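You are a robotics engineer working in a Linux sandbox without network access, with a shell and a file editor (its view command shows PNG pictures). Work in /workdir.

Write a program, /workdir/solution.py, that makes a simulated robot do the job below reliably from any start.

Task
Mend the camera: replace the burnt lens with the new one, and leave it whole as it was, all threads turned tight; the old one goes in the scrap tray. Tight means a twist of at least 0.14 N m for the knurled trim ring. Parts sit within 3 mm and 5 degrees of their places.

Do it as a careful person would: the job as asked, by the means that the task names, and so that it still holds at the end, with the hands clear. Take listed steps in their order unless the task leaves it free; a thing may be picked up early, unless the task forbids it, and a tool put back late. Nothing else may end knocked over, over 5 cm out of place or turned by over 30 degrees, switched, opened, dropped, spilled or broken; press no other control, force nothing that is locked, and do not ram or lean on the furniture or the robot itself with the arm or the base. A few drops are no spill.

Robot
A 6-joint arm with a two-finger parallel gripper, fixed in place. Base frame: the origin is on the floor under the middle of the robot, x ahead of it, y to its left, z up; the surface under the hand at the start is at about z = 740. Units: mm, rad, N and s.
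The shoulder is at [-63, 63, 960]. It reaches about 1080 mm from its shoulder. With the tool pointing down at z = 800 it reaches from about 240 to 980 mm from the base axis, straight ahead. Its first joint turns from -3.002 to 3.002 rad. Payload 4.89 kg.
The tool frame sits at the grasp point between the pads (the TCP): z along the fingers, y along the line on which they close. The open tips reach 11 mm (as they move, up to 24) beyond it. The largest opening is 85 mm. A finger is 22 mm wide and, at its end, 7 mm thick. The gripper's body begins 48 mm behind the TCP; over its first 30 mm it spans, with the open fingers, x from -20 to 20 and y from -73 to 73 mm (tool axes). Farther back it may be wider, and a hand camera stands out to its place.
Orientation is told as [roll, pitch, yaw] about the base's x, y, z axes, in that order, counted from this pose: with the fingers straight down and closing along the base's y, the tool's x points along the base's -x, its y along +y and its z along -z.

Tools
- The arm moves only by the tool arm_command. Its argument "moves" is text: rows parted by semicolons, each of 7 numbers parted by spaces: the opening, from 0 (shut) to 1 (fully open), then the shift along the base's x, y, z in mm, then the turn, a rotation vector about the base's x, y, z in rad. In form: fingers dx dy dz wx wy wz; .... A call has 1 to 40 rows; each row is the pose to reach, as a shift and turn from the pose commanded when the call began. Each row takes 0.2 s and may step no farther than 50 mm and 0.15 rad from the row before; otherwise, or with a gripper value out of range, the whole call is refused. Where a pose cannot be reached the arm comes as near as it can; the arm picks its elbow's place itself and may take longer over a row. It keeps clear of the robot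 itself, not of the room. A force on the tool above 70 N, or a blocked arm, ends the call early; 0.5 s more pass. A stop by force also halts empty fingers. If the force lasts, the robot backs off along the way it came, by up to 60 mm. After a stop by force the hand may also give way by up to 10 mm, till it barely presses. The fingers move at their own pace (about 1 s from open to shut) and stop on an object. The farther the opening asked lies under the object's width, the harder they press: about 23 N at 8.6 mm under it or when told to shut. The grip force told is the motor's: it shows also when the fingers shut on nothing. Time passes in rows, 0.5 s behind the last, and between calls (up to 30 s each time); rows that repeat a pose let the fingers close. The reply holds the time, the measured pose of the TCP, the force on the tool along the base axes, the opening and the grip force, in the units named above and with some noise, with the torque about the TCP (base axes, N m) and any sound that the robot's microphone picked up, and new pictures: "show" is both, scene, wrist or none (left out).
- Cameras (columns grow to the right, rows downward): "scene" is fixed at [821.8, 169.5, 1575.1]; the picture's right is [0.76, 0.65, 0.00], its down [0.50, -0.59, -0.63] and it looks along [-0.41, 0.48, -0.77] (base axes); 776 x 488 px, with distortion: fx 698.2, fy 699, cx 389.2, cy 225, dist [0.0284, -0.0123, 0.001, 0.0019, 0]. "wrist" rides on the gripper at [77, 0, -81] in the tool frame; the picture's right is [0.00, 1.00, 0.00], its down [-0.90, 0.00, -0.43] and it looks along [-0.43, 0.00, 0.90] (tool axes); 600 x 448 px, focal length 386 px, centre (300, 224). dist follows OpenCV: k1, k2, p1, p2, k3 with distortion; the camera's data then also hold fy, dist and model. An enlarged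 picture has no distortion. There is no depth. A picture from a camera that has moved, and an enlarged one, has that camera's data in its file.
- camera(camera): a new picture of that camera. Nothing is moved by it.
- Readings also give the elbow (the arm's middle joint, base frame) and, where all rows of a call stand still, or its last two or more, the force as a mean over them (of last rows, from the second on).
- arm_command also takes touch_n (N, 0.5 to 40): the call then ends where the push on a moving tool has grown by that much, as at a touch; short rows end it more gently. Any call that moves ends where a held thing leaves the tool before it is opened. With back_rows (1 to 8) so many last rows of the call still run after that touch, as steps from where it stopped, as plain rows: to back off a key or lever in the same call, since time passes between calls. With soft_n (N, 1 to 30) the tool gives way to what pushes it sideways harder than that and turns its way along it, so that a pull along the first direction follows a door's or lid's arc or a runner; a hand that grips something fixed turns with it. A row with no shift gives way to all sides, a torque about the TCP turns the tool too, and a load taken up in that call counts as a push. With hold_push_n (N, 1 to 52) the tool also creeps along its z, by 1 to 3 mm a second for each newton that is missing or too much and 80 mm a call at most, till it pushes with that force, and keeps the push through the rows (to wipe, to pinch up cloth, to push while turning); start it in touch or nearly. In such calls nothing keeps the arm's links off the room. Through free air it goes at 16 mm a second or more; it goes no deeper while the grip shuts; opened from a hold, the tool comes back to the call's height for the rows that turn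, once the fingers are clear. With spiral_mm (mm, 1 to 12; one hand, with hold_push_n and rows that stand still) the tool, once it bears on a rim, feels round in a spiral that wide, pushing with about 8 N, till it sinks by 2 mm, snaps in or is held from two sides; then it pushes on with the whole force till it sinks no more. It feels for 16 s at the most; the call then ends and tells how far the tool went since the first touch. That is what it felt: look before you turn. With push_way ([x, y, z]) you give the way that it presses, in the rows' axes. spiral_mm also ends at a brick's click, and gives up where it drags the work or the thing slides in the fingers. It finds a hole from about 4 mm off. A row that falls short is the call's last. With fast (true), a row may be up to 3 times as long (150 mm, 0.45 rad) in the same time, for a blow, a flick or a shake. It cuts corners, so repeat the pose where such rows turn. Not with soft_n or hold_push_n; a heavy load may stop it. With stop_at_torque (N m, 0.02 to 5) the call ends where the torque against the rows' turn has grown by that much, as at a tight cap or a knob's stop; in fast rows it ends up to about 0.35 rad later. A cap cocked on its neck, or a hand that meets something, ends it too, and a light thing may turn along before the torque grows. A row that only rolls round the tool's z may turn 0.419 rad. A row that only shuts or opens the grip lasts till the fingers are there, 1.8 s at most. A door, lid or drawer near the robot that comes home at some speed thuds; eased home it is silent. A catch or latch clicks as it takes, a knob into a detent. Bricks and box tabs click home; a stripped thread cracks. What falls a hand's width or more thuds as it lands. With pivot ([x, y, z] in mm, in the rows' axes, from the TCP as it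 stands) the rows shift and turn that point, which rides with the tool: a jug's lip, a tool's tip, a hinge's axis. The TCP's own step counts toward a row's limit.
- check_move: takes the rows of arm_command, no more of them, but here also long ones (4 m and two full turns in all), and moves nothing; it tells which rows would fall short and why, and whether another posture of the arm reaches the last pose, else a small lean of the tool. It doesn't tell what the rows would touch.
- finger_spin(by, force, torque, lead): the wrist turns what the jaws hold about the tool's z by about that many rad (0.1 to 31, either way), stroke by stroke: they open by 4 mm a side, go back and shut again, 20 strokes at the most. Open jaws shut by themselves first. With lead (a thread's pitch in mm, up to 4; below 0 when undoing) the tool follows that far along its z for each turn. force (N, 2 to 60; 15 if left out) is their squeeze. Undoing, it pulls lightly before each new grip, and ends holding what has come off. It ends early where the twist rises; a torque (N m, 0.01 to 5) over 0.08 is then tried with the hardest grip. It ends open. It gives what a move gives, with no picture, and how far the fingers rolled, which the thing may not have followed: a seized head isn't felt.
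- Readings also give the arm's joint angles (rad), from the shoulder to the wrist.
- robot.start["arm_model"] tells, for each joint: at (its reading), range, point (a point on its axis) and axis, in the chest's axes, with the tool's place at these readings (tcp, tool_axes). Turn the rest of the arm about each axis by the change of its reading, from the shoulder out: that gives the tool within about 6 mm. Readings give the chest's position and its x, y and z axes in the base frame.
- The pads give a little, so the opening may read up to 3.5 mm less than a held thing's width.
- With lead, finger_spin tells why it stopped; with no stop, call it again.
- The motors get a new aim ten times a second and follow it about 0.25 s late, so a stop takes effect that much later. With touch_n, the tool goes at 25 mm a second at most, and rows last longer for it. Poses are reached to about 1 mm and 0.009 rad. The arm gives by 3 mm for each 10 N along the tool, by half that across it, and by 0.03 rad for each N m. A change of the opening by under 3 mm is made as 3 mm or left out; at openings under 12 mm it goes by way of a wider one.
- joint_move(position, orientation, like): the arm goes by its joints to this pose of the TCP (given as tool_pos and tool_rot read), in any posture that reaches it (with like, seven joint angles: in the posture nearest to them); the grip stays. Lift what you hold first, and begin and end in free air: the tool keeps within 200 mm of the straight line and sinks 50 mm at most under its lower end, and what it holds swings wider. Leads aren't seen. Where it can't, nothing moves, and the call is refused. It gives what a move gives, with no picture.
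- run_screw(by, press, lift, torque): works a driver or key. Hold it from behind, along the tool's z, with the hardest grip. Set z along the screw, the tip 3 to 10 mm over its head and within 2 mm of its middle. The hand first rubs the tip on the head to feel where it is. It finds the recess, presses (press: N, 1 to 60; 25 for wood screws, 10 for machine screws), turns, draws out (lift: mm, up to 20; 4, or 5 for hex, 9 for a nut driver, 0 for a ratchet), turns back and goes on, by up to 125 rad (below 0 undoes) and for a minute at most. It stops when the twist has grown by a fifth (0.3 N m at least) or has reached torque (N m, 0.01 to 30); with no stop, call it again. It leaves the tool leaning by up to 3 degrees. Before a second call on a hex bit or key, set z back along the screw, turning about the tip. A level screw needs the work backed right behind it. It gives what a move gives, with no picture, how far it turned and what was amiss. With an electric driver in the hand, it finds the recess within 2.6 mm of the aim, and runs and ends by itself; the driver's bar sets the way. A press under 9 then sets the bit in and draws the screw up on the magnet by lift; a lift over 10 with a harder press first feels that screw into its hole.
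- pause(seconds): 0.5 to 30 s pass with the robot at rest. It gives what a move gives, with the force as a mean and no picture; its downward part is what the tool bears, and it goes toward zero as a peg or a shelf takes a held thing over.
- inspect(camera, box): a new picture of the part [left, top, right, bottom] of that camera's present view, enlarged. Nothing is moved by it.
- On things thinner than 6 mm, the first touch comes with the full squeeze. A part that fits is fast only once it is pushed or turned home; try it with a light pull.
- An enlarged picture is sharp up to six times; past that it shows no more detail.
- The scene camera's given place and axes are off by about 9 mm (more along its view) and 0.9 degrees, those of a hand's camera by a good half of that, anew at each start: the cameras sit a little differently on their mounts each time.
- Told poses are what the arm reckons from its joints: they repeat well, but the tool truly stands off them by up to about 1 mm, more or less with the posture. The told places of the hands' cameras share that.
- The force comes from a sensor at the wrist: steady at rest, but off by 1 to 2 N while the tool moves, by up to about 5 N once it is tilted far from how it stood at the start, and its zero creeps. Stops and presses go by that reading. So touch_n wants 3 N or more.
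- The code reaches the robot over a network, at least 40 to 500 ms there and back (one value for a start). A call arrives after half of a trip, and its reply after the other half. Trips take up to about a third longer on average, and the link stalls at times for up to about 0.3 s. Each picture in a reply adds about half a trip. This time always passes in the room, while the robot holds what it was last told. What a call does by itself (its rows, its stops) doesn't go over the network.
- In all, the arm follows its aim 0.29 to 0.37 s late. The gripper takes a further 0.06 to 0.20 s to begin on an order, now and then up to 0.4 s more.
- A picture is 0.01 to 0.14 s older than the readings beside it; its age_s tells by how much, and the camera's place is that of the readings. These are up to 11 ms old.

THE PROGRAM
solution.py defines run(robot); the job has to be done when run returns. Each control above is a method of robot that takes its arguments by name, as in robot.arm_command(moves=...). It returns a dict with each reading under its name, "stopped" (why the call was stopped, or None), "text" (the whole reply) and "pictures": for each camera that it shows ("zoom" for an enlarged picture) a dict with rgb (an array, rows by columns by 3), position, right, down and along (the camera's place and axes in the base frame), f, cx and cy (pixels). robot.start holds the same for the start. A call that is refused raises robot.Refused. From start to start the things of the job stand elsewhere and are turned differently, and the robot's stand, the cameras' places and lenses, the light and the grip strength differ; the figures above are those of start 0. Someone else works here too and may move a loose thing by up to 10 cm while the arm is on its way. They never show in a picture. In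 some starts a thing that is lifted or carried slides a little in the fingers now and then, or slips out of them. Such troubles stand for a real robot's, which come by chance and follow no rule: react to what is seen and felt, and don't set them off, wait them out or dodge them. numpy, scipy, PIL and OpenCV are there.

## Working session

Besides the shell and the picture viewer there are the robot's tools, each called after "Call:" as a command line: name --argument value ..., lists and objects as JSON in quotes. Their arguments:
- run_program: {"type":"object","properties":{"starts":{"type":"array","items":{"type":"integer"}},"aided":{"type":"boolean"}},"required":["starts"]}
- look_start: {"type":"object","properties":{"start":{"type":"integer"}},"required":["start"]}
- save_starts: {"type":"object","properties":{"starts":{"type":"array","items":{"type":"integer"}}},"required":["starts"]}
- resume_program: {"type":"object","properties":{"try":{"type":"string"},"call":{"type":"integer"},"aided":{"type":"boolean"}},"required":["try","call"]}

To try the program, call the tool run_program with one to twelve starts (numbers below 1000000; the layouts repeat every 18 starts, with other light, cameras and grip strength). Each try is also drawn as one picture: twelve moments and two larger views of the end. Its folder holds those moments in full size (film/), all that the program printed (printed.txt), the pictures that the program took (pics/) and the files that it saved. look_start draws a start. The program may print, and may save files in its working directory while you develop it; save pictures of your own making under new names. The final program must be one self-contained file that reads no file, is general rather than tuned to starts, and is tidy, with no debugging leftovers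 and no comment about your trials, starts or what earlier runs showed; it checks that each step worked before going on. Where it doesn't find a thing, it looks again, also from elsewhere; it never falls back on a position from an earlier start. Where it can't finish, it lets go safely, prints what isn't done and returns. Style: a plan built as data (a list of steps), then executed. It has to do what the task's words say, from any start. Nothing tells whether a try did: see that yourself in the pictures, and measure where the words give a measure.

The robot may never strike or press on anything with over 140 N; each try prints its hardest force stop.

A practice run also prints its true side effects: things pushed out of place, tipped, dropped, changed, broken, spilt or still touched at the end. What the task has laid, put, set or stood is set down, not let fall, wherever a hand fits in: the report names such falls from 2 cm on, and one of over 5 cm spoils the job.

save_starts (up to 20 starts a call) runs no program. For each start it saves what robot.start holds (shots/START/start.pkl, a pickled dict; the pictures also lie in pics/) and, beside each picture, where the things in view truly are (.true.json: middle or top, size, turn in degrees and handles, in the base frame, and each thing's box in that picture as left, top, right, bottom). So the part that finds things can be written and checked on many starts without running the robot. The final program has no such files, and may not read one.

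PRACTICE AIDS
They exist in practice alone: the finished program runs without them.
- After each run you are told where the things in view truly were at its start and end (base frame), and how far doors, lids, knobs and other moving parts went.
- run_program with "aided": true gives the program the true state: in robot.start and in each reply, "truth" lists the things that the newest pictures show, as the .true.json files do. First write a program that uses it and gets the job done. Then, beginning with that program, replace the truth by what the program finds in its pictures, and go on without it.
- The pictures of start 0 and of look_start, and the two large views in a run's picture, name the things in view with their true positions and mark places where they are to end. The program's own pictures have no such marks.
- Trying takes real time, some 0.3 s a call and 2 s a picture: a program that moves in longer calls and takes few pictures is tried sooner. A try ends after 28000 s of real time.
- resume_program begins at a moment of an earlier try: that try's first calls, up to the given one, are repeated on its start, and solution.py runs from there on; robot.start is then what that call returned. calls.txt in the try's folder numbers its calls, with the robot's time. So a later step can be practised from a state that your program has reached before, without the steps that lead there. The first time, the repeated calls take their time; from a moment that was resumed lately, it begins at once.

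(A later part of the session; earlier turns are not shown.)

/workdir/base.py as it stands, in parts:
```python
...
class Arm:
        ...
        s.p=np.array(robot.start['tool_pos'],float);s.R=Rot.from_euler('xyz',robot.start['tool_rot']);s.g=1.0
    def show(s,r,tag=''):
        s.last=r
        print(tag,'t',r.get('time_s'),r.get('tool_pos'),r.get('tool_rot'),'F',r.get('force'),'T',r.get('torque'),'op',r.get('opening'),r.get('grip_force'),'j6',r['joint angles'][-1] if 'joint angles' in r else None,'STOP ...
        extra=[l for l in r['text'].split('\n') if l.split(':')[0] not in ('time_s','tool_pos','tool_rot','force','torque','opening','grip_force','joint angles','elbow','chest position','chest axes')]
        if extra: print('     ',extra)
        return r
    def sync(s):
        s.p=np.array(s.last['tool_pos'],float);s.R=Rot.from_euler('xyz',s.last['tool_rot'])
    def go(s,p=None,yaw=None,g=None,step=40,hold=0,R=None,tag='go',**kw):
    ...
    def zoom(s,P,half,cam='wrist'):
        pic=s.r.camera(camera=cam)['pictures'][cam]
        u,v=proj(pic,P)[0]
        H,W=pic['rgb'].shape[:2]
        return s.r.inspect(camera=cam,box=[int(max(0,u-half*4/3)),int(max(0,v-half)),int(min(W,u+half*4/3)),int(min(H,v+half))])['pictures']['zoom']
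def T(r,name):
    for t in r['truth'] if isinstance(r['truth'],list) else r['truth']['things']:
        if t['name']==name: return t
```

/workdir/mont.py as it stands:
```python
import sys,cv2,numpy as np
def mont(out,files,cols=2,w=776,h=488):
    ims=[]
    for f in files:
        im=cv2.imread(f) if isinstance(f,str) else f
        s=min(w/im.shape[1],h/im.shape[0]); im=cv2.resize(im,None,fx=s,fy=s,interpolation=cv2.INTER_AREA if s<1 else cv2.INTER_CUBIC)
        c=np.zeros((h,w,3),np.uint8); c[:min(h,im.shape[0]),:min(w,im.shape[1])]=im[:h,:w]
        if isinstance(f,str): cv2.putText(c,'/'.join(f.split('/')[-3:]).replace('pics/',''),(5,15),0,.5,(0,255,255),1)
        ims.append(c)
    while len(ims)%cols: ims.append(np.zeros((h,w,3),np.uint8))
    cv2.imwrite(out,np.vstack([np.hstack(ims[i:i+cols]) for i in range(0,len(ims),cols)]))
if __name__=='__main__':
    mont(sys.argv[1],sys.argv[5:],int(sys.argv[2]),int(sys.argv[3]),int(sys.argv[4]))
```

```bash
cd /workdir; cat $(ls -d runs/* | tail -1)/printed.txt | grep -v "joints allow a turn about the tool's z of: .[-0-9., ]*]\"]$" | cut -c1-400;  cat $(ls -d runs/* | tail -1)/printed.txt | tail -9
```

```text
go t 3.5 [600.3, 499.5, 849.9] [0.0, 0.002, 0.0] F [-0.1, -0.4, -1.1] T [0.06, -0.03, 0.0] op 85.1 0.1 j6 0.564 STOP None
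g85 t 5.2 [599.7, 499.5, 771.7] [0.002, 0.0, 0.0] F [-0.3, 0.5, -0.3] T [-0.05, -0.05, 0.01] op 85.1 0.1 j6 0.564 STOP None
touch t 7.1 [600.3, 500.1, 751.0] [0.0, 0.0, 0.0] F [-0.1, 0.1, 0.5] T [-0.02, -0.1, 0.03] op 85.1 0.3 j6 0.564 STOP stopped in row 1: the force on the tool changed by as much as was asked; the commanded pose now lies on the row's line, as far along as the tool got
      ["joints allow a turn about the tool's z of: [2.443, -3.491]", "stopped in row 1: the force on the tool changed by as much as was asked; the commanded pose now lies on the row's line, as far along as the tool got"]
 t 8.2 [600.3, 500.1, 751.1] [0.0, 0.0, 0.0] F [-0.3, -0.1, -0.2] T [0.02, -0.07, 0.01] op 85.1 0.3 j6 0.564 STOP None
      ['mean force: [-0.34, -0.05, 0.0]']
g70 t 9.8 [600.0, 499.9, 772.2] [0.0, 0.0, 0.0] F [-0.6, 0.3, -1.1] T [-0.03, -0.1, 0.0] op 70.4 0.1 j6 0.564 STOP None
touch t 11.4 [600.3, 499.9, 756.3] [0.0, 0.0, 0.0] F [-0.8, 0.6, 0.2] T [-0.09, -0.11, 0.0] op 70.4 0.0 j6 0.564 STOP stopped in row 1: the force on the tool changed by as much as was asked; the commanded pose now lies on the row's line, as far along as the tool got
      ["joints allow a turn about the tool's z of: [2.443, -3.491]", "stopped in row 1: the force on the tool changed by as much as was asked; the commanded pose now lies on the row's line, as far along as the tool got"]
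 t 12.6 [600.3, 499.9, 756.3] [0.0, 0.0, 0.0] F [-0.5, 0.4, -0.3] T [-0.08, -0.09, 0.0] op 70.4 0.0 j6 0.564 STOP None
      ['mean force: [-0.45, 0.34, -0.01]']
g59 t 14.1 [599.0, 500.1, 771.3] [0.0, 0.0, 0.0] F [-1.0, 0.3, -0.5] T [-0.04, -0.15, 0.0] op 58.9 0.1 j6 0.565 STOP None
touch t 15.7 [599.2, 500.2, 759.6] [0.0, 0.0, 0.0] F [-0.8, 0.5, 1.1] T [-0.07, -0.11, 0.01] op 59.1 0.4 j6 0.565 STOP stopped in row 1: the force on the tool changed by as much as was asked; the commanded pose now lies on the row's line, as far along as the tool got
      ["joints allow a turn about the tool's z of: [2.443, -3.491]", "stopped in row 1: the force on the tool changed by as much as was asked; the commanded pose now lies on the row's line, as far along as the tool got"]
 t 16.8 [599.2, 500.2, 759.6] [0.0, 0.0, 0.0] F [-0.7, 0.5, 0.6] T [-0.04, -0.11, 0.02] op 59.1 0.2 j6 0.565 STOP None
      ['mean force: [-0.55, 0.43, 0.72]']
g48 t 18.3 [600.5, 499.9, 771.6] [0.0, 0.0, 0.0] F [-0.5, -0.1, -1.0] T [0.02, -0.08, -0.01] op 48.1 0.0 j6 0.564 STOP None
touch t 19.8 [600.2, 499.9, 761.7] [0.0, 0.0, 0.0] F [0.1, -0.3, 0.3] T [0.04, -0.03, 0.01] op 48.1 0.1 j6 0.564 STOP stopped in row 1: the force on the tool changed by as much as was asked; the commanded pose now lies on the row's line, as far along as the tool got
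      ["joints allow a turn about the tool's z of: [2.443, -3.491]", "stopped in row 1: the force on the tool changed by as much as was asked; the commanded pose now lies on the row's line, as far along as the tool got"]
 t 20.9 [600.2, 500.0, 761.8] [0.0, 0.0, 0.0] F [-0.3, -0.4, 0.1] T [0.05, -0.05, 0.02] op 48.1 0.0 j6 0.564 STOP None
      ['mean force: [-0.22, -0.49, 0.12]']
g38 t 22.5 [600.3, 499.9, 772.0] [0.0, 0.0, 0.0] F [-0.8, 0.1, -1.2] T [0.01, -0.12, 0.0] op 38.0 0.2 j6 0.564 STOP None
touch t 23.9 [600.1, 500.0, 763.1] [0.0, 0.0, 0.0] F [-0.2, 0.1, -0.3] T [-0.03, -0.04, 0.01] op 38.0 0.4 j6 0.564 STOP stopped in row 1: the force on the tool changed by as much as was asked; the commanded pose now lies on the row's line, as far along as the tool got
      ["joints allow a turn about the tool's z of: [2.443, -3.491]", "stopped in row 1: the force on the tool changed by as much as was asked; the commanded pose now lies on the row's line, as far along as the tool got"]
 t 25.0 [600.1, 500.0, 763.1] [0.0, 0.0, 0.0] F [-0.1, 0.1, -0.9] T [-0.03, -0.03, 0.02] op 38.0 0.1 j6 0.564 STOP None
      ['mean force: [0.0, -0.07, -0.76]']
g26 t 26.6 [600.1, 499.8, 771.8] [0.0, 0.0, 0.0] F [-0.3, -0.2, -1.4] T [0.03, -0.04, -0.01] op 26.0 0.1 j6 0.564 STOP None
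touch t 27.9 [599.9, 499.8, 764.1] [0.0, 0.0, 0.0] F [0.3, 0.0, 0.0] T [0.02, 0.0, 0.0] op 26.0 0.1 j6 0.564 STOP stopped in row 1: the force on the tool changed by as much as was asked; the commanded pose now lies on the row's line, as far along as the tool got
      ["joints allow a turn about the tool's z of: [2.443, -3.491]", "stopped in row 1: the force on the tool changed by as much as was asked; the commanded pose now lies on the row's line, as far along as the tool got"]
 t 29.1 [599.9, 499.8, 764.1] [0.0, 0.0, 0.0] F [-0.1, 0.0, -0.5] T [0.0, 0.0, 0.0] op 26.0 0.0 j6 0.564 STOP None
      ['mean force: [0.06, -0.06, -0.41]']
g14 t 30.6 [599.7, 499.9, 772.4] [0.0, 0.0, 0.0] F [-0.6, -0.1, -1.5] T [0.03, -0.1, 0.01] op 14.0 0.1 j6 0.564 STOP None
touch t 32.0 [599.6, 500.0, 764.6] [0.0, 0.0, 0.0] F [0.0, 0.3, -0.4] T [-0.03, -0.03, 0.01] op 14.0 0.1 j6 0.564 STOP stopped in row 1: the force on the tool changed by as much as was asked; the commanded pose now lies on the row's line, as far along as the tool got
      ["joints allow a turn about the tool's z of: [2.443, -3.491]", "stopped in row 1: the force on the tool changed by as much as was asked; the commanded pose now lies on the row's line, as far along as the tool got"]
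 t 33.2 [599.6, 500.0, 764.6] [0.0, 0.0, 0.0] F [-0.4, 0.2, -0.9] T [-0.02, -0.06, 0.01] op 14.0 0.1 j6 0.564 STOP None
      ['mean force: [-0.27, 0.09, -0.68]']
go t 34.6 [600.0, 500.1, 849.6] [-0.002, 0.002, 0.0] F [0.0, -0.4, -0.8] T [0.06, -0.02, -0.01] op 75.2 0.0 j6 0.564 STOP None
go t 36.5 [609.6, 659.8, 849.2] [-0.003, 0.002, 0.0] F [-0.7, -0.7, -0.8] T [0.12, -0.12, 0.0] op 75.2 0.1 j6 0.721 STOP None
go t 38.1 [610.1, 659.9, 786.5] [-0.002, 0.002, 0.0] F [-0.5, 0.0, -0.5] T [0.01, -0.07, 0.01] op 75.2 0.1 j6 0.719 STOP None
go t 40.5 [610.1, 659.9, 786.7] [-0.002, 0.002, 0.0] F [-0.3, 0.0, 0.2] T [0.02, -0.05, 0.01] op 58.9 18.5 j6 0.719 STOP None
spin t 52.1 [610.4, 659.7, 787.6] [-0.002, 0.002, 2.995] F [-1.0, -0.1, -0.2] T [0.02, -0.15, 0.01] op 73.1 0.0 j6 -2.276 STOP None
      ['mean force: [-0.82, -0.18, -0.5]', 'fingers rolled: -3.002', 'strokes: 2']
{'name': 'knurled trim ring', 'centre': [610.0, 660.0, 774.0], 'size': [59.0, 59.0, 14.0], 'yaw': 172.0, 'tilt': 0, 'foot_top_z': [767.0, 781.0]}
spin t 83.4 [610.1, 659.8, 788.7] [-0.002, 0.0, 2.857] F [-0.2, 0.2, -0.8] T [-0.02, -0.03, 0.0] op 73.1 0.1 j6 -2.138 STOP None
      ['mean force: [-0.36, 0.1, -0.86]', 'fingers rolled: -3.002', 'strokes: 3']
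{'name': 'knurled trim ring', 'centre': [610.0, 660.0, 775.0], 'size': [59.0, 59.0, 14.0], 'yaw': -16.0, 'tilt': 0, 'foot_top_z': [768.0, 782.0]}
spin t 115.9 [610.4, 659.9, 796.1] [-0.002, -0.003, -2.904] F [-1.0, 0.0, -1.2] T [0.0, -0.15, -0.01] op 58.9 22.8 j6 -2.66 STOP it has come off its thread and is still held
      ['fingers rolled: -6.807', 'strokes: 3', 'stopped: it has come off its thread and is still held']
{'name': 'knurled trim ring', 'centre': [610.0, 660.0, 782.0], 'size': [59.0, 59.0, 14.0], 'yaw': 13.0, 'tilt': 0, 'foot_top_z': [775.0, 789.0]}
spin t 52.1 [610.4, 659.7, 787.6] [-0.002, 0.002, 2.995] F [-1.0, -0.1, -0.2] T [0.02, -0.15, 0.01] op 73.1 0.0 j6 -2.276 STOP None
      ['mean force: [-0.82, -0.18, -0.5]', 'fingers rolled: -3.002', 'strokes: 2']
{'name': 'knurled trim ring', 'centre': [610.0, 660.0, 774.0], 'size': [59.0, 59.0, 14.0], 'yaw': 172.0, 'tilt': 0, 'foot_top_z': [767.0, 781.0]}
spin t 83.4 [610.1, 659.8, 788.7] [-0.002, 0.0, 2.857] F [-0.2, 0.2, -0.8] T [-0.02, -0.03, 0.0] op 73.1 0.1 j6 -2.138 STOP None
      ['mean force: [-0.36, 0.1, -0.86]', 'fingers rolled: -3.002', 'strokes: 3']
{'name': 'knurled trim ring', 'centre': [610.0, 660.0, 775.0], 'size': [59.0, 59.0, 14.0], 'yaw': -16.0, 'tilt': 0, 'foot_top_z': [768.0, 782.0]}
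spin t 115.9 [610.4, 659.9, 796.1] [-0.002, -0.003, -2.904] F [-1.0, 0.0, -1.2] T [0.0, -0.15, -0.01] op 58.9 22.8 j6 -2.66 STOP it has come off its thread and is still held
      ['fingers rolled: -6.807', 'strokes: 3', 'stopped: it has come off its thread and is still held']
{'name': 'knurled trim ring', 'centre': [610.0, 660.0, 782.0], 'size': [59.0, 59.0, 14.0], 'yaw': 13.0, 'tilt': 0, 'foot_top_z': [775.0, 789.0]}
```

```bash
cd /workdir; python3 - <<'E'
s=open('base.py').read()
a=s.index("    def show(");b=s.index("    def sync")
s=s[:a]+'''    def show(s,r,tag=''):
        s.last=r
        extra=[l[:110] for l in r['text'].split('\\n') if l.split(':')[0] not in ('time_s','tool_pos','tool_rot','force','torque','opening','grip_force','joint angles','elbow','chest position','chest axes',"joints allow a turn about the tool's z of",'mean force')]
        print(tag,r.get('tool_pos'),r.get('tool_rot'),'F',r.get('mean force',r.get('force')),'T',r.get('torque'),'op',r.get('opening'),r.get('grip_force'),*extra)
        return r
'''+s[b:]
s+='''
def TT(r,*names):
    for n in names:
        t=T(r,n)
        print('   TRUE',n,t and (t['centre'],t['yaw'],t['tilt'],t['foot_top_z']))
'''
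open('base.py','w').write(s)
E
cat > exp3.py <<'E'
def run(robot):
    a=Arm(robot);a.g=50/85
    print([k for k in robot.start])
    a.go([610,660,850],show='wrist')
    a.go(yaw=3.0,g=50);a.go(yaw=1.5);a.go(yaw=0,show='wrist')
    a.go([610,540,850],show='wrist')
    a.go([610,540,775])
    r=a.go([610,540,750],touch_n=4,show='wrist');TT(r,'knurled trim ring')
    a.go(g=72,hold=2)
    r=a.go([610,540,830],show='wrist');TT(r,'knurled trim ring')
    a.go([610,660,840],show='wrist')
    a.zoom([610,660,780],110)
    # dome
    a.go([610,660,800],g=65)
    r=a.go(g=40,hold=3,show='wrist');TT(r,'clear dome')
    r=a.go([610,660,806],hold=2,step=2);
    r=a.go([610,660,850],show='wrist');TT(r,'clear dome','lamp ring')
    a.go([690,540,850],show='wrist')
    a.go([690,540,778])
    r=a.go([690,540,750],touch_n=4,show='wrist');TT(r,'clear dome')
    a.go(g=65,hold=2)
    r=a.go([690,540,830],show='wrist');TT(r,'clear dome')
    a.zoom([690,540,760],110)
    a.go([610,660,840],show='wrist')
    a.zoom([610,660,780],110)
    # lamp
    a.go([610,660,810],g=50)
    r=a.go([610,660,785],touch_n=4)
    a.go(a.p+[0,0,1])
    r=a.go(g=28,hold=3,show='wrist');TT(r,'lamp ring')
    for i in range(4): r=a.go(a.p+[0,0,2],hold=2);
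    r=a.go([610,660,850],show='wrist');TT(r,'lamp ring','burnt lens')
    a.go([530,570,850],show='wrist')
    a.go([530,570,775])
    r=a.go([530,570,750],touch_n=4,show='wrist');TT(r,'lamp ring')
    a.go(g=50,hold=2)
    r=a.go([530,570,830],show='wrist');TT(r,'lamp ring')
    a.zoom([530,570,745],70)
    a.go([610,660,840],show='wrist')
    a.zoom([610,660,780],110)
    # lens
    a.go([610,660,800],g=26,hold=2)
    r=a.go(g=4,hold=3,show='wrist');TT(r,'burnt lens')
    for i in range(6): r=a.go(a.p+[0,0,2],hold=2);
    r=a.go([610,660,850],show='wrist');TT(r,'burnt lens')
    a.go([440,710,850],show='wrist')
    a.go([440,710,790])
    r=a.go([440,710,760],touch_n=4,show='wrist');TT(r,'burnt lens')
    a.go(g=26,hold=2)
    r=a.go([440,710,850],show='wrist');TT(r,'burnt lens')
    a.go([610,660,840],g=85,show='wrist')
    a.zoom([610,660,770],90)
    a.go([610,660,810],show='wrist')
    a.zoom([610,660,770],110)
    a.go([670,660,810],show='wrist')
    a.zoom([610,660,770],110)
    a.go([600,600,900],show='both')
E
cat base.py exp3.py > solution.py
```

```text
(no output)
```

Call:
resume_program --try "runs/004_start0" --call 32 --aided true

```text
start 0: the program ran to its end; ended at 201 s after 69 calls; force stops 0; side effects: none; picture: runs/005_start0/film.png
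truly, at the start (base frame, mm): new lens middle [515.0, 496.0, 752.0], turned -35.0 degrees; lamp ring middle [610.0, 660.0, 776.0], turned 0.0 degrees; clear dome middle [610.0, 660.0, 792.0], turned 0.0 degrees; knurled trim ring middle [610.0, 660.0, 774.0], turned 0.0 degrees; burnt lens middle [610.0, 660.0, 778.0], turned 0.0 degrees; wdc scrap top [440.0, 710.0, 744.0], turned 0.0 degrees; keypad board middle [260.0, 590.0, 764.0], turned 0.0 degrees; keypad case middle [80.0, 650.0, 750.0], turned 0.0 degrees; switch plate middle [260.0, 670.0, 756.0], turned 0.0 degrees; plate holder middle [260.0, 670.0, 747.0], turned 0.0 degrees; volume knob middle [260.0, 745.0, 753.0], turned 0.0 degrees
truly, at the end (base frame, mm): new lens middle [515.0, 496.0, 752.0], turned -35.0 degrees; lamp ring middle [530.0, 571.0, 744.0], turned 0.0 degrees; clear dome middle [691.0, 540.0, 760.0], turned 0.0 degrees; knurled trim ring middle [610.0, 540.0, 747.0], turned 180.0 degrees; scrap tray middle [440.0, 710.0, 753.0], turned 0.0 degrees; camera parts holder middle [795.0, 680.0, 743.0], turned 0.0 degrees; leaflet middle [569.0, 926.0, 873.0], turned -6.0 degrees; switch plate middle [260.0, 670.0, 756.0], turned 0.0 degrees; plate holder middle [260.0, 670.0, 747.0], turned 0.0 degrees
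.66, 0.08, -0.2] T [-0.02, -0.12, 0.01] op 49.9 0.0
go [529.9, 569.1, 829.9] [0.002, -0.002, 0.002] F [-0.5, 0.1, -0.9] T [-0.02, -0.09, -0.02] op 49.9 0.2
   TRUE lamp ring ([530.0, 571.0, 744.0], 0.0, 0, [740.0, 748.0])
go [609.8, 659.4, 839.6] [-0.002, 0.0, 0.002] F [-0.4, -0.6, -0.7] T [0.08, -0.08, 0.01] op 49.9 0.1
go [609.8, 659.2, 799.6] [0.0, 0.0, 0.002] F [-0.38, 0.6, -0.64] T [-0.04, -0.11, 0.01] op 26.0 0.0
go [609.7, 659.3, 799.7] [0.0, 0.0, 0.002] F [-0.56, 0.58, -0.46] T [-0.02, -0.09, 0.01] op 14.0 19.7
   TRUE burnt lens ([610.0, 659.0, 778.0], 0.0, 0, [766.0, 790.0])
go [609.5, 659.4, 801.7] [0.0, 0.0, 0.002] F [-0.47, 0.21, -0.7] T [0.0, -0.07, 0.0] op 14.0 19.7
go [609.7, 659.3, 803.5] [0.0, 0.0, 0.002] F [-0.12, 0.9, -0.65] T [-0.12, -0.02, -0.01] op 14.0 19.4
go [609.6, 659.2, 805.6] [0.0, 0.0, 0.002] F [-0.05, 0.66, -0.61] T [-0.09, -0.02, -0.01] op 14.0 19.5
go [609.8, 659.2, 807.7] [0.0, 0.0, 0.002] F [-0.12, 0.22, -0.9] T [-0.02, -0.01, -0.01] op 14.0 19.8
go [609.7, 659.4, 809.6] [0.0, 0.0, 0.002] F [-0.76, -0.1, -0.71] T [0.06, -0.1, -0.02] op 14.0 19.0
go [609.8, 659.4, 811.6] [0.0, 0.0, 0.002] F [-0.88, 0.09, -1.06] T [-0.01, -0.17, -0.02] op 14.0 19.3
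go [609.8, 659.6, 849.9] [0.0, 0.0, 0.002] F [-0.2, -0.5, -0.9] T [0.08, -0.06, -0.01] op 14.0 19.7
   TRUE burnt lens ([610.0, 660.0, 828.0], 0.0, 0, [816.0, 840.0])
go [439.4, 710.0, 849.6] [0.0, 0.0, 0.002] F [-0.4, 0.3, -0.6] T [-0.03, -0.07, 0.01] op 14.0 19.8
go [440.1, 709.9, 789.6] [0.0, 0.0, 0.002] F [-0.4, 0.4, -0.3] T [-0.06, -0.07, 0.01] op 14.0 19.3
go [440.2, 710.4, 777.7] [0.0, 0.0, 0.002] F [-0.2, 0.1, 0.5] T [0.02, -0.06, 0.02] op 14.0 19.6 stopped in row 1: the force on the tool changed by as much as was asked; the commanded pose now lies on the ro
   TRUE burnt lens ([441.0, 710.0, 756.0], 0.0, 0, [744.0, 768.0])
go [440.2, 710.3, 777.7] [0.0, 0.0, 0.002] F [-0.24, 0.01, 0.09] T [0.0, -0.06, 0.02] op 26.0 0.1
go [439.9, 708.7, 849.8] [0.002, 0.0, 0.002] F [-1.1, 0.7, -0.3] T [-0.1, -0.17, -0.01] op 26.0 0.0
   TRUE burnt lens ([441.0, 710.0, 756.0], 0.0, 0, [744.0, 768.0])
go [609.9, 658.6, 840.5] [0.0, 0.002, 0.003] F [-0.3, -0.6, -0.8] T [0.08, -0.05, 0.0] op 85.1 0.2
go [609.8, 658.8, 809.9] [0.0, 0.0, 0.003] F [-0.4, 0.3, -0.7] T [-0.03, -0.06, 0.01] op 85.1 0.0
go [669.4, 658.8, 809.8] [0.0, 0.0, 0.002] F [-1.0, 0.3, -0.8] T [-0.05, -0.15, 0.01] op 85.1 0.0
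go [599.5, 599.6, 899.9] [0.002, -0.002, 0.002] F [0.2, -0.5, 0.1] T [0.08, 0.02, 0.0] op 85.1 0.1
```

```bash
cd /workdir; cat $(ls -d runs/* | tail -1)/printed.txt | cut -c1-220; ls $(ls -d runs/* | tail -1)/pics | grep png | tr '\n' ' '
```

```text
['stopped', 'text', 'time_s', 'tool_pos', 'tool_rot', 'force', 'torque', 'opening', 'grip_force', 'joint angles', 'elbow', 'chest position', 'chest axes', 'taken', 'truth', 'pictures', 'arm_model']
go [610.0, 660.0, 850.1] [-0.002, -0.003, -2.904] F [-0.1, 0.5, -0.2] T [-0.05, -0.02, -0.01] op 58.9 22.7
go [610.0, 660.0, 849.8] [-0.002, -0.005, 3.002] F [-0.8, 0.1, -0.9] T [-0.01, -0.13, 0.0] op 58.9 22.5
go [609.9, 659.9, 849.7] [0.0, 0.0, 1.501] F [-0.4, -0.3, -0.9] T [0.05, -0.06, 0.0] op 58.9 22.7
go [609.8, 660.0, 850.1] [0.0, 0.0, 0.0] F [-0.1, 0.3, -1.1] T [-0.03, -0.02, -0.01] op 58.9 22.4
go [609.6, 539.3, 849.7] [0.0, 0.0, 0.002] F [-0.9, -0.3, -1.3] T [0.03, -0.12, 0.01] op 58.9 23.1
go [610.0, 539.8, 774.8] [0.0, 0.0, 0.002] F [-0.5, -0.3, -0.9] T [0.05, -0.09, 0.01] op 58.9 22.8
go [609.8, 539.6, 761.4] [0.0, 0.0, 0.002] F [-0.2, 1.0, 0.0] T [-0.12, -0.06, 0.02] op 58.9 22.5 stopped in row 1: the force on the tool changed by as much as was asked; the commanded pose now lies on the ro
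   TRUE knurled trim ring ([610.0, 540.0, 747.0], 180.0, 0, [740.0, 754.0])
go [609.8, 539.6, 761.4] [0.0, 0.0, 0.002] F [-0.3, 0.74, -0.35] T [-0.12, -0.03, 0.01] op 72.0 0.0
go [609.7, 540.0, 829.9] [0.0, 0.0, 0.002] F [-0.6, -0.3, -0.2] T [0.04, -0.1, -0.01] op 72.0 0.0
   TRUE knurled trim ring ([610.0, 540.0, 747.0], 180.0, 0, [740.0, 754.0])
go [609.6, 660.5, 840.4] [-0.002, 0.0, 0.002] F [-0.9, -0.5, -0.2] T [0.08, -0.14, 0.0] op 72.0 0.1
go [609.8, 660.1, 800.2] [0.0, 0.0, 0.002] F [-0.6, -0.1, -0.7] T [0.02, -0.1, 0.01] op 65.1 0.1
go [609.8, 660.2, 800.5] [0.0, 0.0, 0.002] F [-0.3, -0.33, -0.41] T [0.07, -0.03, 0.01] op 46.0 13.1
   TRUE clear dome ([610.0, 660.0, 792.0], 0.0, 0, [772.0, 812.0])
go [609.9, 660.1, 806.2] [0.0, 0.0, 0.002] F [-1.61, 0.73, -0.75] T [-0.11, -0.27, 0.01] op 46.0 12.6
go [609.6, 660.0, 850.1] [0.0, 0.0, 0.002] F [-0.5, 0.4, -1.1] T [-0.05, -0.08, -0.01] op 46.0 12.6
   TRUE clear dome ([610.0, 660.0, 842.0], 0.0, 0, [822.0, 861.0])
   TRUE lamp ring ([610.0, 660.0, 776.0], 0.0, 0, [772.0, 780.0])
go [690.4, 540.1, 850.0] [0.0, 0.0, 0.002] F [-0.9, -0.2, -0.6] T [0.01, -0.14, 0.0] op 46.0 13.0
go [690.3, 540.1, 778.5] [0.0, -0.002, 0.002] F [-0.1, 0.5, -0.4] T [-0.07, -0.04, 0.02] op 46.0 13.0
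go [690.2, 540.0, 767.8] [0.0, -0.002, 0.002] F [-0.1, -0.3, 0.0] T [0.05, -0.09, 0.01] op 46.0 13.1 stopped in row 1: the force on the tool changed by as much as was asked; the commanded pose now lies on the ro
   TRUE clear dome ([691.0, 540.0, 760.0], 0.0, 0, [740.0, 780.0])
go [690.2, 540.0, 767.8] [0.0, 0.0, 0.002] F [-0.21, -0.17, -0.69] T [0.0, -0.06, 0.0] op 65.1 0.0
go [689.9, 540.0, 830.7] [0.0, -0.002, 0.002] F [-0.1, -0.4, -0.9] T [0.07, -0.04, -0.01] op 65.1 0.0
   TRUE clear dome ([691.0, 540.0, 760.0], 0.0, 0, [740.0, 779.0])
go [610.9, 659.7, 840.2] [0.0, 0.0, 0.002] F [-0.9, 0.2, 0.0] T [-0.02, -0.15, 0.0] op 65.1 0.1
go [610.4, 660.1, 810.1] [0.0, 0.0, 0.002] F [-0.4, -0.7, -0.7] T [0.1, -0.06, 0.01] op 49.9 0.1
go [610.0, 660.0, 791.6] [0.0, 0.0, 0.002] F [0.1, 0.3, 0.6] T [-0.04, -0.04, 0.01] op 50.4 0.5 stopped in row 1: the force on the tool changed by as much as was asked; the commanded pose now lies on the ro
go [610.0, 660.0, 791.9] [0.0, 0.0, 0.002] F [0.2, -0.1, -0.1] T [0.01, 0.01, 0.01] op 50.4 0.1
go [610.4, 659.6, 795.2] [0.0, -0.002, 0.002] F [0.0, -1.1, 2.04] T [0.0, 0.03, 0.02] op 38.0 20.0
   TRUE lamp ring ([610.0, 660.0, 776.0], 0.0, 0, [772.0, 780.0])
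go [610.3, 659.6, 795.2] [0.0, -0.002, 0.002] F [0.37, -0.39, -0.44] T [0.06, 0.04, 0.01] op 38.0 20.3
go [610.2, 660.0, 797.1] [0.0, -0.002, 0.002] F [-0.15, 0.15, -1.03] T [-0.02, -0.03, -0.01] op 38.0 20.5
go [610.2, 659.8, 799.4] [0.0, -0.002, 0.002] F [-0.46, 0.5, -1.1] T [-0.08, -0.07, -0.01] op 38.0 20.0
go [610.1, 659.9, 801.2] [0.0, -0.002, 0.002] F [-0.24, 0.31, -1.03] T [-0.02, -0.03, 0.01] op 38.0 20.1
go [610.0, 659.9, 850.4] [0.0, 0.0, 0.002] F [-0.6, -0.4, -1.0] T [0.06, -0.1, 0.0] op 38.0 21.1
   TRUE lamp ring ([610.0, 660.0, 831.0], 0.0, 0, [827.0, 835.0])
   TRUE burnt lens ([610.0, 660.0, 778.0], 0.0, 0, [766.0, 790.0])
go [529.7, 570.6, 850.1] [0.002, -0.002, 0.002] F [0.1, 1.0, -0.6] T [-0.13, 0.0, 0.01] op 38.0 20.0
go [530.0, 570.5, 774.9] [0.002, -0.002, 0.002] F [-0.2, 0.2, -0.5] T [-0.02, -0.05, 0.02] op 38.0 19.6
go [530.0, 570.6, 763.1] [0.0, 0.0, 0.002] F [-0.6, 0.4, 0.4] T [-0.02, -0.15, 0.01] op 38.0 20.2 stopped in row 1: the force on the tool changed by as much as was asked; the commanded pose now lies on the ro
   TRUE lamp ring ([530.0, 571.0, 744.0], 0.0, 0, [740.0, 748.0])
go [529.9, 570.6, 763.1] [0.0, 0.0, 0.002] F [-0.66, 0.08, -0.2] T [-0.02, -0.12, 0.01] op 49.9 0.0
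go [529.9, 569.1, 829.9] [0.002, -0.002, 0.002] F [-0.5, 0.1, -0.9] T [-0.02, -0.09, -0.02] op 49.9 0.2
   TRUE lamp ring ([530.0, 571.0, 744.0], 0.0, 0, [740.0, 748.0])
go [609.8, 659.4, 839.6] [-0.002, 0.0, 0.002] F [-0.4, -0.6, -0.7] T [0.08, -0.08, 0.01] op 49.9 0.1
go [609.8, 659.2, 799.6] [0.0, 0.0, 0.002] F [-0.38, 0.6, -0.64] T [-0.04, -0.11, 0.01] op 26.0 0.0
go [609.7, 659.3, 799.7] [0.0, 0.0, 0.002] F [-0.56, 0.58, -0.46] T [-0.02, -0.09, 0.01] op 14.0 19.7
   TRUE burnt lens ([610.0, 659.0, 778.0], 0.0, 0, [766.0, 790.0])
go [609.5, 659.4, 801.7] [0.0, 0.0, 0.002] F [-0.47, 0.21, -0.7] T [0.0, -0.07, 0.0] op 14.0 19.7
go [609.7, 659.3, 803.5] [0.0, 0.0, 0.002] F [-0.12, 0.9, -0.65] T [-0.12, -0.02, -0.01] op 14.0 19.4
go [609.6, 659.2, 805.6] [0.0, 0.0, 0.002] F [-0.05, 0.66, -0.61] T [-0.09, -0.02, -0.01] op 14.0 19.5
go [609.8, 659.2, 807.7] [0.0, 0.0, 0.002] F [-0.12, 0.22, -0.9] T [-0.02, -0.01, -0.01] op 14.0 19.8
go [609.7, 659.4, 809.6] [0.0, 0.0, 0.002] F [-0.76, -0.1, -0.71] T [0.06, -0.1, -0.02] op 14.0 19.0
go [609.8, 659.4, 811.6] [0.0, 0.0, 0.002] F [-0.88, 0.09, -1.06] T [-0.01, -0.17, -0.02] op 14.0 19.3
go [609.8, 659.6, 849.9] [0.0, 0.0, 0.002] F [-0.2, -0.5, -0.9] T [0.08, -0.06, -0.01] op 14.0 19.7
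   TRUE burnt lens ([610.0, 660.0, 828.0], 0.0, 0, [816.0, 840.0])
go [439.4, 710.0, 849.6] [0.0, 0.0, 0.002] F [-0.4, 0.3, -0.6] T [-0.03, -0.07, 0.01] op 14.0 19.8
go [440.1, 709.9, 789.6] [0.0, 0.0, 0.002] F [-0.4, 0.4, -0.3] T [-0.06, -0.07, 0.01] op 14.0 19.3
go [440.2, 710.4, 777.7] [0.0, 0.0, 0.002] F [-0.2, 0.1, 0.5] T [0.02, -0.06, 0.02] op 14.0 19.6 stopped in row 1: the force on the tool changed by as much as was asked; the commanded pose now lies on the ro
   TRUE burnt lens ([441.0, 710.0, 756.0], 0.0, 0, [744.0, 768.0])
go [440.2, 710.3, 777.7] [0.0, 0.0, 0.002] F [-0.24, 0.01, 0.09] T [0.0, -0.06, 0.02] op 26.0 0.1
go [439.9, 708.7, 849.8] [0.002, 0.0, 0.002] F [-1.1, 0.7, -0.3] T [-0.1, -0.17, -0.01] op 26.0 0.0
   TRUE burnt lens ([441.0, 710.0, 756.0], 0.0, 0, [744.0, 768.0])
go [609.9, 658.6, 840.5] [0.0, 0.002, 0.003] F [-0.3, -0.6, -0.8] T [0.08, -0.05, 0.0] op 85.1 0.2
go [609.8, 658.8, 809.9] [0.0, 0.0, 0.003] F [-0.4, 0.3, -0.7] T [-0.03, -0.06, 0.01] op 85.1 0.0
go [669.4, 658.8, 809.8] [0.0, 0.0, 0.002] F [-1.0, 0.3, -0.8] T [-0.05, -0.15, 0.01] op 85.1 0.0
go [599.5, 599.6, 899.9] [0.002, -0.002, 0.002] F [0.2, -0.5, 0.1] T [0.08, 0.02, 0.0] op 85.1 0.1
043_wrist.png 044_wrist.png 047_wrist.png 049_wrist.png 051_wrist.png 053_wrist.png 055_wrist.png 056_wrist.png 057_zoom.png 059_wrist.png 062_wrist.png 063_wrist.png 065_wrist.png 067_wrist.png 069_wrist.png 070_zoom.png 071_wrist.png 072_wrist.png 073_zoom.png 078_wrist.png 083_wrist.png 085_wrist.png 087_wrist.png 089_wrist.png 090_wrist.png 091_zoom.png 092_wrist.png 094_wrist.png 095_zoom.png 097_wrist.png 105_wrist.png 106_wrist.png 108_wrist.png 111_wrist.png 112_wrist.png 113_wrist.png 114_zoom.png 115_wrist.png 116_wrist.png 117_zoom.png 118_wrist.png 119_wrist.png 120_zoom.png 121_scene.png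 121_wrist.png 
```

```bash
cd /workdir; P=runs/005_start0/pics; python3 mont.py pics/m.png 3 520 388 $P/{047_wrist,053_wrist,057_zoom,062_wrist,070_zoom,073_zoom,083_wrist,091_zoom,095_zoom,105_wrist,112_wrist,121_wrist}.png; python3 mont.py pics/m2.png 3 520 388 $P/{114_zoom,117_zoom,120_zoom}.png
```

```text
(no output)
```

View /workdir/pics/m.png

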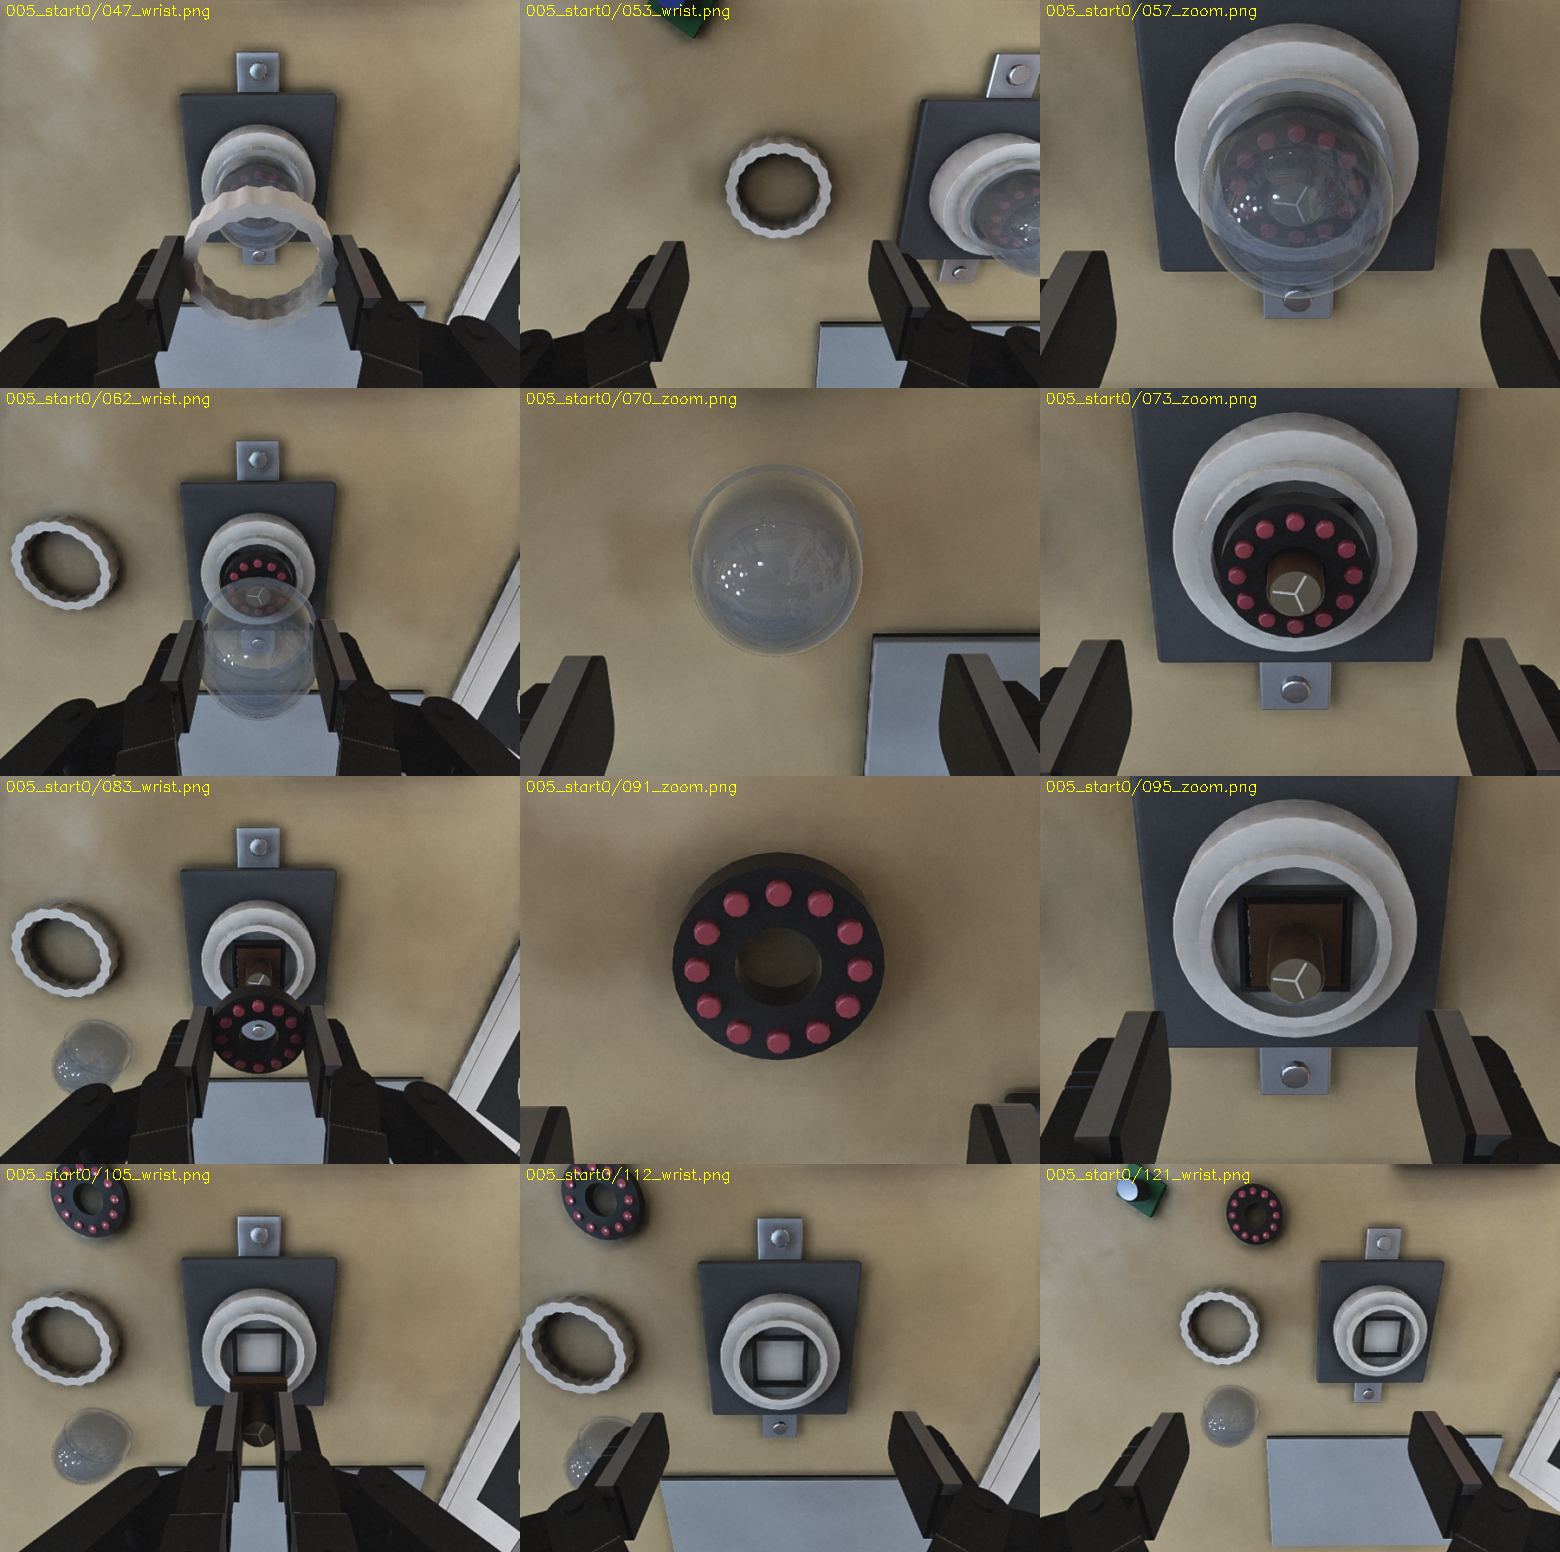

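View /workdir/pics/m2.png

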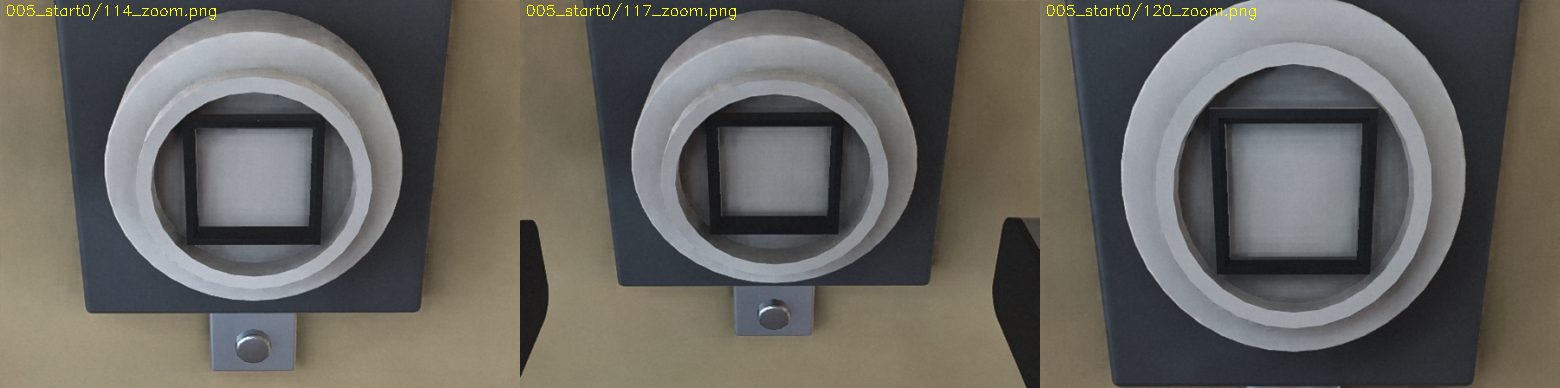

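```bash
cd /workdir; tail -2 runs/005_start0/calls.txt; cat > exp4.py <<'E'
def run(robot):
    a=Arm(robot)
    y=np.radians(-35+90)
    a.go([515,496,830],yaw=y,g=30,show='wrist')
    a.go([515,496,773],hold=1)
    r=a.go(g=0,hold=3,show='wrist');TT(r,'new lens')
    r=a.go([515,496,840],show='wrist');TT(r,'new lens')
    r=a.go([610,660,840],yaw=0,show='wrist');TT(r,'new lens')
    a.zoom([610,660,820],60)
    for off in ([3,0],[2,0],[1.5,0],[1,0],[0,2],[0,1],[0,0]):
        a.go([610+off[0],660+off[1],810],hold=1)
        r=a.go([610+off[0],660+off[1],792],touch_n=5,show='wrist',tag=str(off));TT(r,'new lens')
    for i in range(4):
        r=a.go(a.p+[0,0,-1.5],hold=2,show='wrist');TT(r,'new lens')
    a.go(a.p+[0,0,6],hold=2)
    r=a.go(g=30,hold=2,show='wrist');TT(r,'new lens')
    a.go([610,660,840],g=50,show='wrist')
    # lamp
    a.go([530,570.5,820])
    a.go([530,570.5,764],hold=1)
    a.go(g=28,hold=3)
    a.go([530,570.5,840])
    r=a.go([610,660,840],show='wrist');TT(r,'lamp ring')
    for off in ([3,0],[2,0],[1,0],[0,2],[0,0]):
        a.go([610+off[0],660+off[1],818],hold=1)
        r=a.go([610+off[0],660+off[1],790],touch_n=5,show='wrist',tag=str(off));TT(r,'lamp ring','new lens')
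    r=a.go(g=50,hold=2,show='wrist');TT(r,'lamp ring')
    a.go([610,660,840],g=65,show='wrist')
    # dome
    a.go([690.5,540,830])
    a.go([690.5,540,768],hold=1)
    a.go(g=38,hold=3)
    a.go([690.5,540,850])
    r=a.go([610,660,850],show='wrist');TT(r,'clear dome')
    for off in ([4,0],[2,0],[1,0],[0,0]):
        a.go([610+off[0],660+off[1],818],hold=1)
        r=a.go([610+off[0],660+off[1],790],touch_n=5,show='wrist',tag=str(off));TT(r,'clear dome')
    r=a.go(g=65,hold=2,show='wrist');TT(r,'clear dome')
    a.go([610,660,850],g=72,show='wrist')
    # ring
    a.go([610,540,850])
    a.go([610,540,761.5],hold=1)
    a.go(g=48,hold=3)
    a.go([610,540,850])
    r=a.go([610,660,850],show='wrist');TT(r,'knurled trim ring')
    a.go([610,660,805],hold=1)
    r=a.go([610,660,780],touch_n=5,show='wrist');TT(r,'knurled trim ring')
    for i in range(3):
        r=a.show(robot.finger_spin(by=20,force=30,lead=1.5,torque=0.25),'spin')
        TT(robot.camera(camera='wrist'),'knurled trim ring')
        if r['stopped']: break
    a.sync();a.go(a.p+[0,0,80],g=80,show='both')
E
cat base.py exp4.py > solution.py
```

```text
100 199.3 s inspect
101 200.9 s arm_command
```

Call:
resume_program --try "runs/005_start0" --call 101 --aided true

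```text
start 0: the program ran to its end; ended at 506 s after 74 calls; force stops 0; side effects: none; picture: runs/006_start0/film.png
truly, at the start (base frame, mm): new lens middle [515.0, 496.0, 752.0], turned -35.0 degrees; lamp ring middle [610.0, 660.0, 776.0], turned 0.0 degrees; clear dome middle [610.0, 660.0, 792.0], turned 0.0 degrees; knurled trim ring middle [610.0, 660.0, 774.0], turned 0.0 degrees; burnt lens middle [610.0, 660.0, 778.0], turned 0.0 degrees; wdc scrap top [440.0, 710.0, 744.0], turned 0.0 degrees; keypad board middle [260.0, 590.0, 764.0], turned 0.0 degrees; keypad case middle [80.0, 650.0, 750.0], turned 0.0 degrees; switch plate middle [260.0, 670.0, 756.0], turned 0.0 degrees; plate holder middle [260.0, 670.0, 747.0], turned 0.0 degrees; volume knob middle [260.0, 745.0, 753.0], turned 0.0 degrees
truly, at the end (base frame, mm): new lens middle [611.0, 659.0, 778.0], turned -90.0 degrees; lamp ring middle [611.0, 659.0, 776.0], turned 19.0 degrees; clear dome middle [612.0, 658.0, 792.0], turned 70.0 degrees; knurled trim ring middle [563.0, 561.0, 747.0], turned 166.0 degrees; burnt lens middle [441.0, 710.0, 756.0], turned 0.0 degrees; wdc scrap top [440.0, 710.0, 744.0], turned 0.0 degrees; scrap tray middle [440.0, 710.0, 753.0], turned 0.0 degrees; camera parts holder middle [795.0, 680.0, 743.0], turned 0.0 degrees; leaflet middle [569.0, 926.0, 873.0], turned -6.0 degrees; plate holder middle [260.0, 670.0, 747.0], turned 0.0 degrees; volume knob middle [260.0, 745.0, 753.0], turned 0.0 degrees
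he commanded pose now lies on the ro
   TRUE clear dome ([613.0, 660.0, 798.0], 0.0, 10, [774.0, 822.0])
go [610.0, 659.3, 817.9] [0.002, 0.002, -0.003] F [-0.6, -0.1, -0.5] T [0.02, -0.1, 0.0] op 45.5 17.2
[0, 0] [610.1, 659.5, 804.4] [0.002, 0.002, -0.003] F [0.4, -0.2, -0.7] T [0.04, 0.05, 0.0] op 45.5 16.6 stopped in row 1: the force on the tool changed by as much as was asked; the commanded pose now lies on the ro
   TRUE clear dome ([611.0, 660.0, 796.0], 0.0, 2, [775.0, 817.0])
go [610.1, 659.5, 804.4] [0.002, 0.002, -0.003] F [0.15, -0.42, -0.63] T [0.07, 0.01, -0.01] op 65.5 0.1
   TRUE clear dome ([611.0, 660.0, 792.0], -1.0, 0, [772.0, 811.0])
go [609.2, 660.4, 850.0] [0.002, 0.002, -0.003] F [-0.3, -0.2, -0.2] T [0.03, -0.06, -0.01] op 72.9 0.1
go [608.9, 539.6, 850.1] [0.004, 0.002, -0.003] F [-0.5, -0.1, -0.2] T [0.01, -0.08, 0.0] op 72.9 0.2
go [609.8, 540.4, 762.3] [0.002, 0.002, -0.003] F [-0.1, 0.0, -0.2] T [0.01, -0.02, 0.02] op 72.9 0.0
go [609.8, 540.5, 762.3] [0.002, 0.002, -0.003] F [-0.08, -0.05, -0.14] T [0.01, -0.01, 0.02] op 47.6 0.0
go [609.6, 540.4, 850.5] [0.002, 0.0, -0.003] F [-0.6, -0.6, -0.6] T [0.09, -0.09, -0.01] op 47.6 0.0
go [609.9, 659.5, 850.4] [0.002, 0.002, -0.003] F [-1.1, 0.4, -0.2] T [-0.06, -0.18, 0.01] op 47.6 0.0
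   TRUE knurled trim ring ([563.0, 561.0, 747.0], 166.0, 0, [740.0, 754.0])
go [609.2, 660.7, 805.7] [0.002, 0.002, -0.003] F [-0.7, 0.3, -0.5] T [-0.03, -0.12, 0.0] op 47.6 0.0
go [609.3, 660.4, 795.5] [0.0, 0.002, -0.004] F [-0.1, 0.6, 0.7] T [-0.08, -0.07, 0.02] op 47.6 0.5 stopped in row 1: the force on the tool changed by as much as was asked; the commanded pose now lies on the ro
   TRUE knurled trim ring ([563.0, 561.0, 747.0], 166.0, 0, [740.0, 754.0])
spin [608.9, 659.8, 795.4] [0.002, 0.017, -1.931] F [-0.42, 0.03, -0.08] T [0.0, -0.1, -0.01] op 69.9 0.2 fingers rolled: 17.628 strokes: 7
   TRUE knurled trim ring ([563.0, 561.0, 747.0], 166.0, 0, [740.0, 754.0])
spin [609.4, 658.7, 798.0] [0.005, 0.026, -1.934] F [-0.53, -0.58, 0.1] T [0.08, -0.1, -0.01] op 69.9 0.1 fingers rolled: 15.708 strokes: 6
   TRUE knurled trim ring ([563.0, 561.0, 747.0], 166.0, 0, [740.0, 754.0])
spin [611.6, 657.2, 803.3] [0.002, 0.038, -1.939] F [-1.39, 0.65, 0.05] T [-0.05, -0.18, -0.01] op 69.2 0.0 fingers rolled: 15.708 strokes: 6
   TRUE knurled trim ring ([563.0, 561.0, 747.0], 166.0, 0, [740.0, 754.0])
go [611.3, 656.8, 883.0] [0.002, 0.038, -1.939] F [-0.7, 0.5, 0.1] T [-0.06, -0.11, -0.02] op 80.5 0.1
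```

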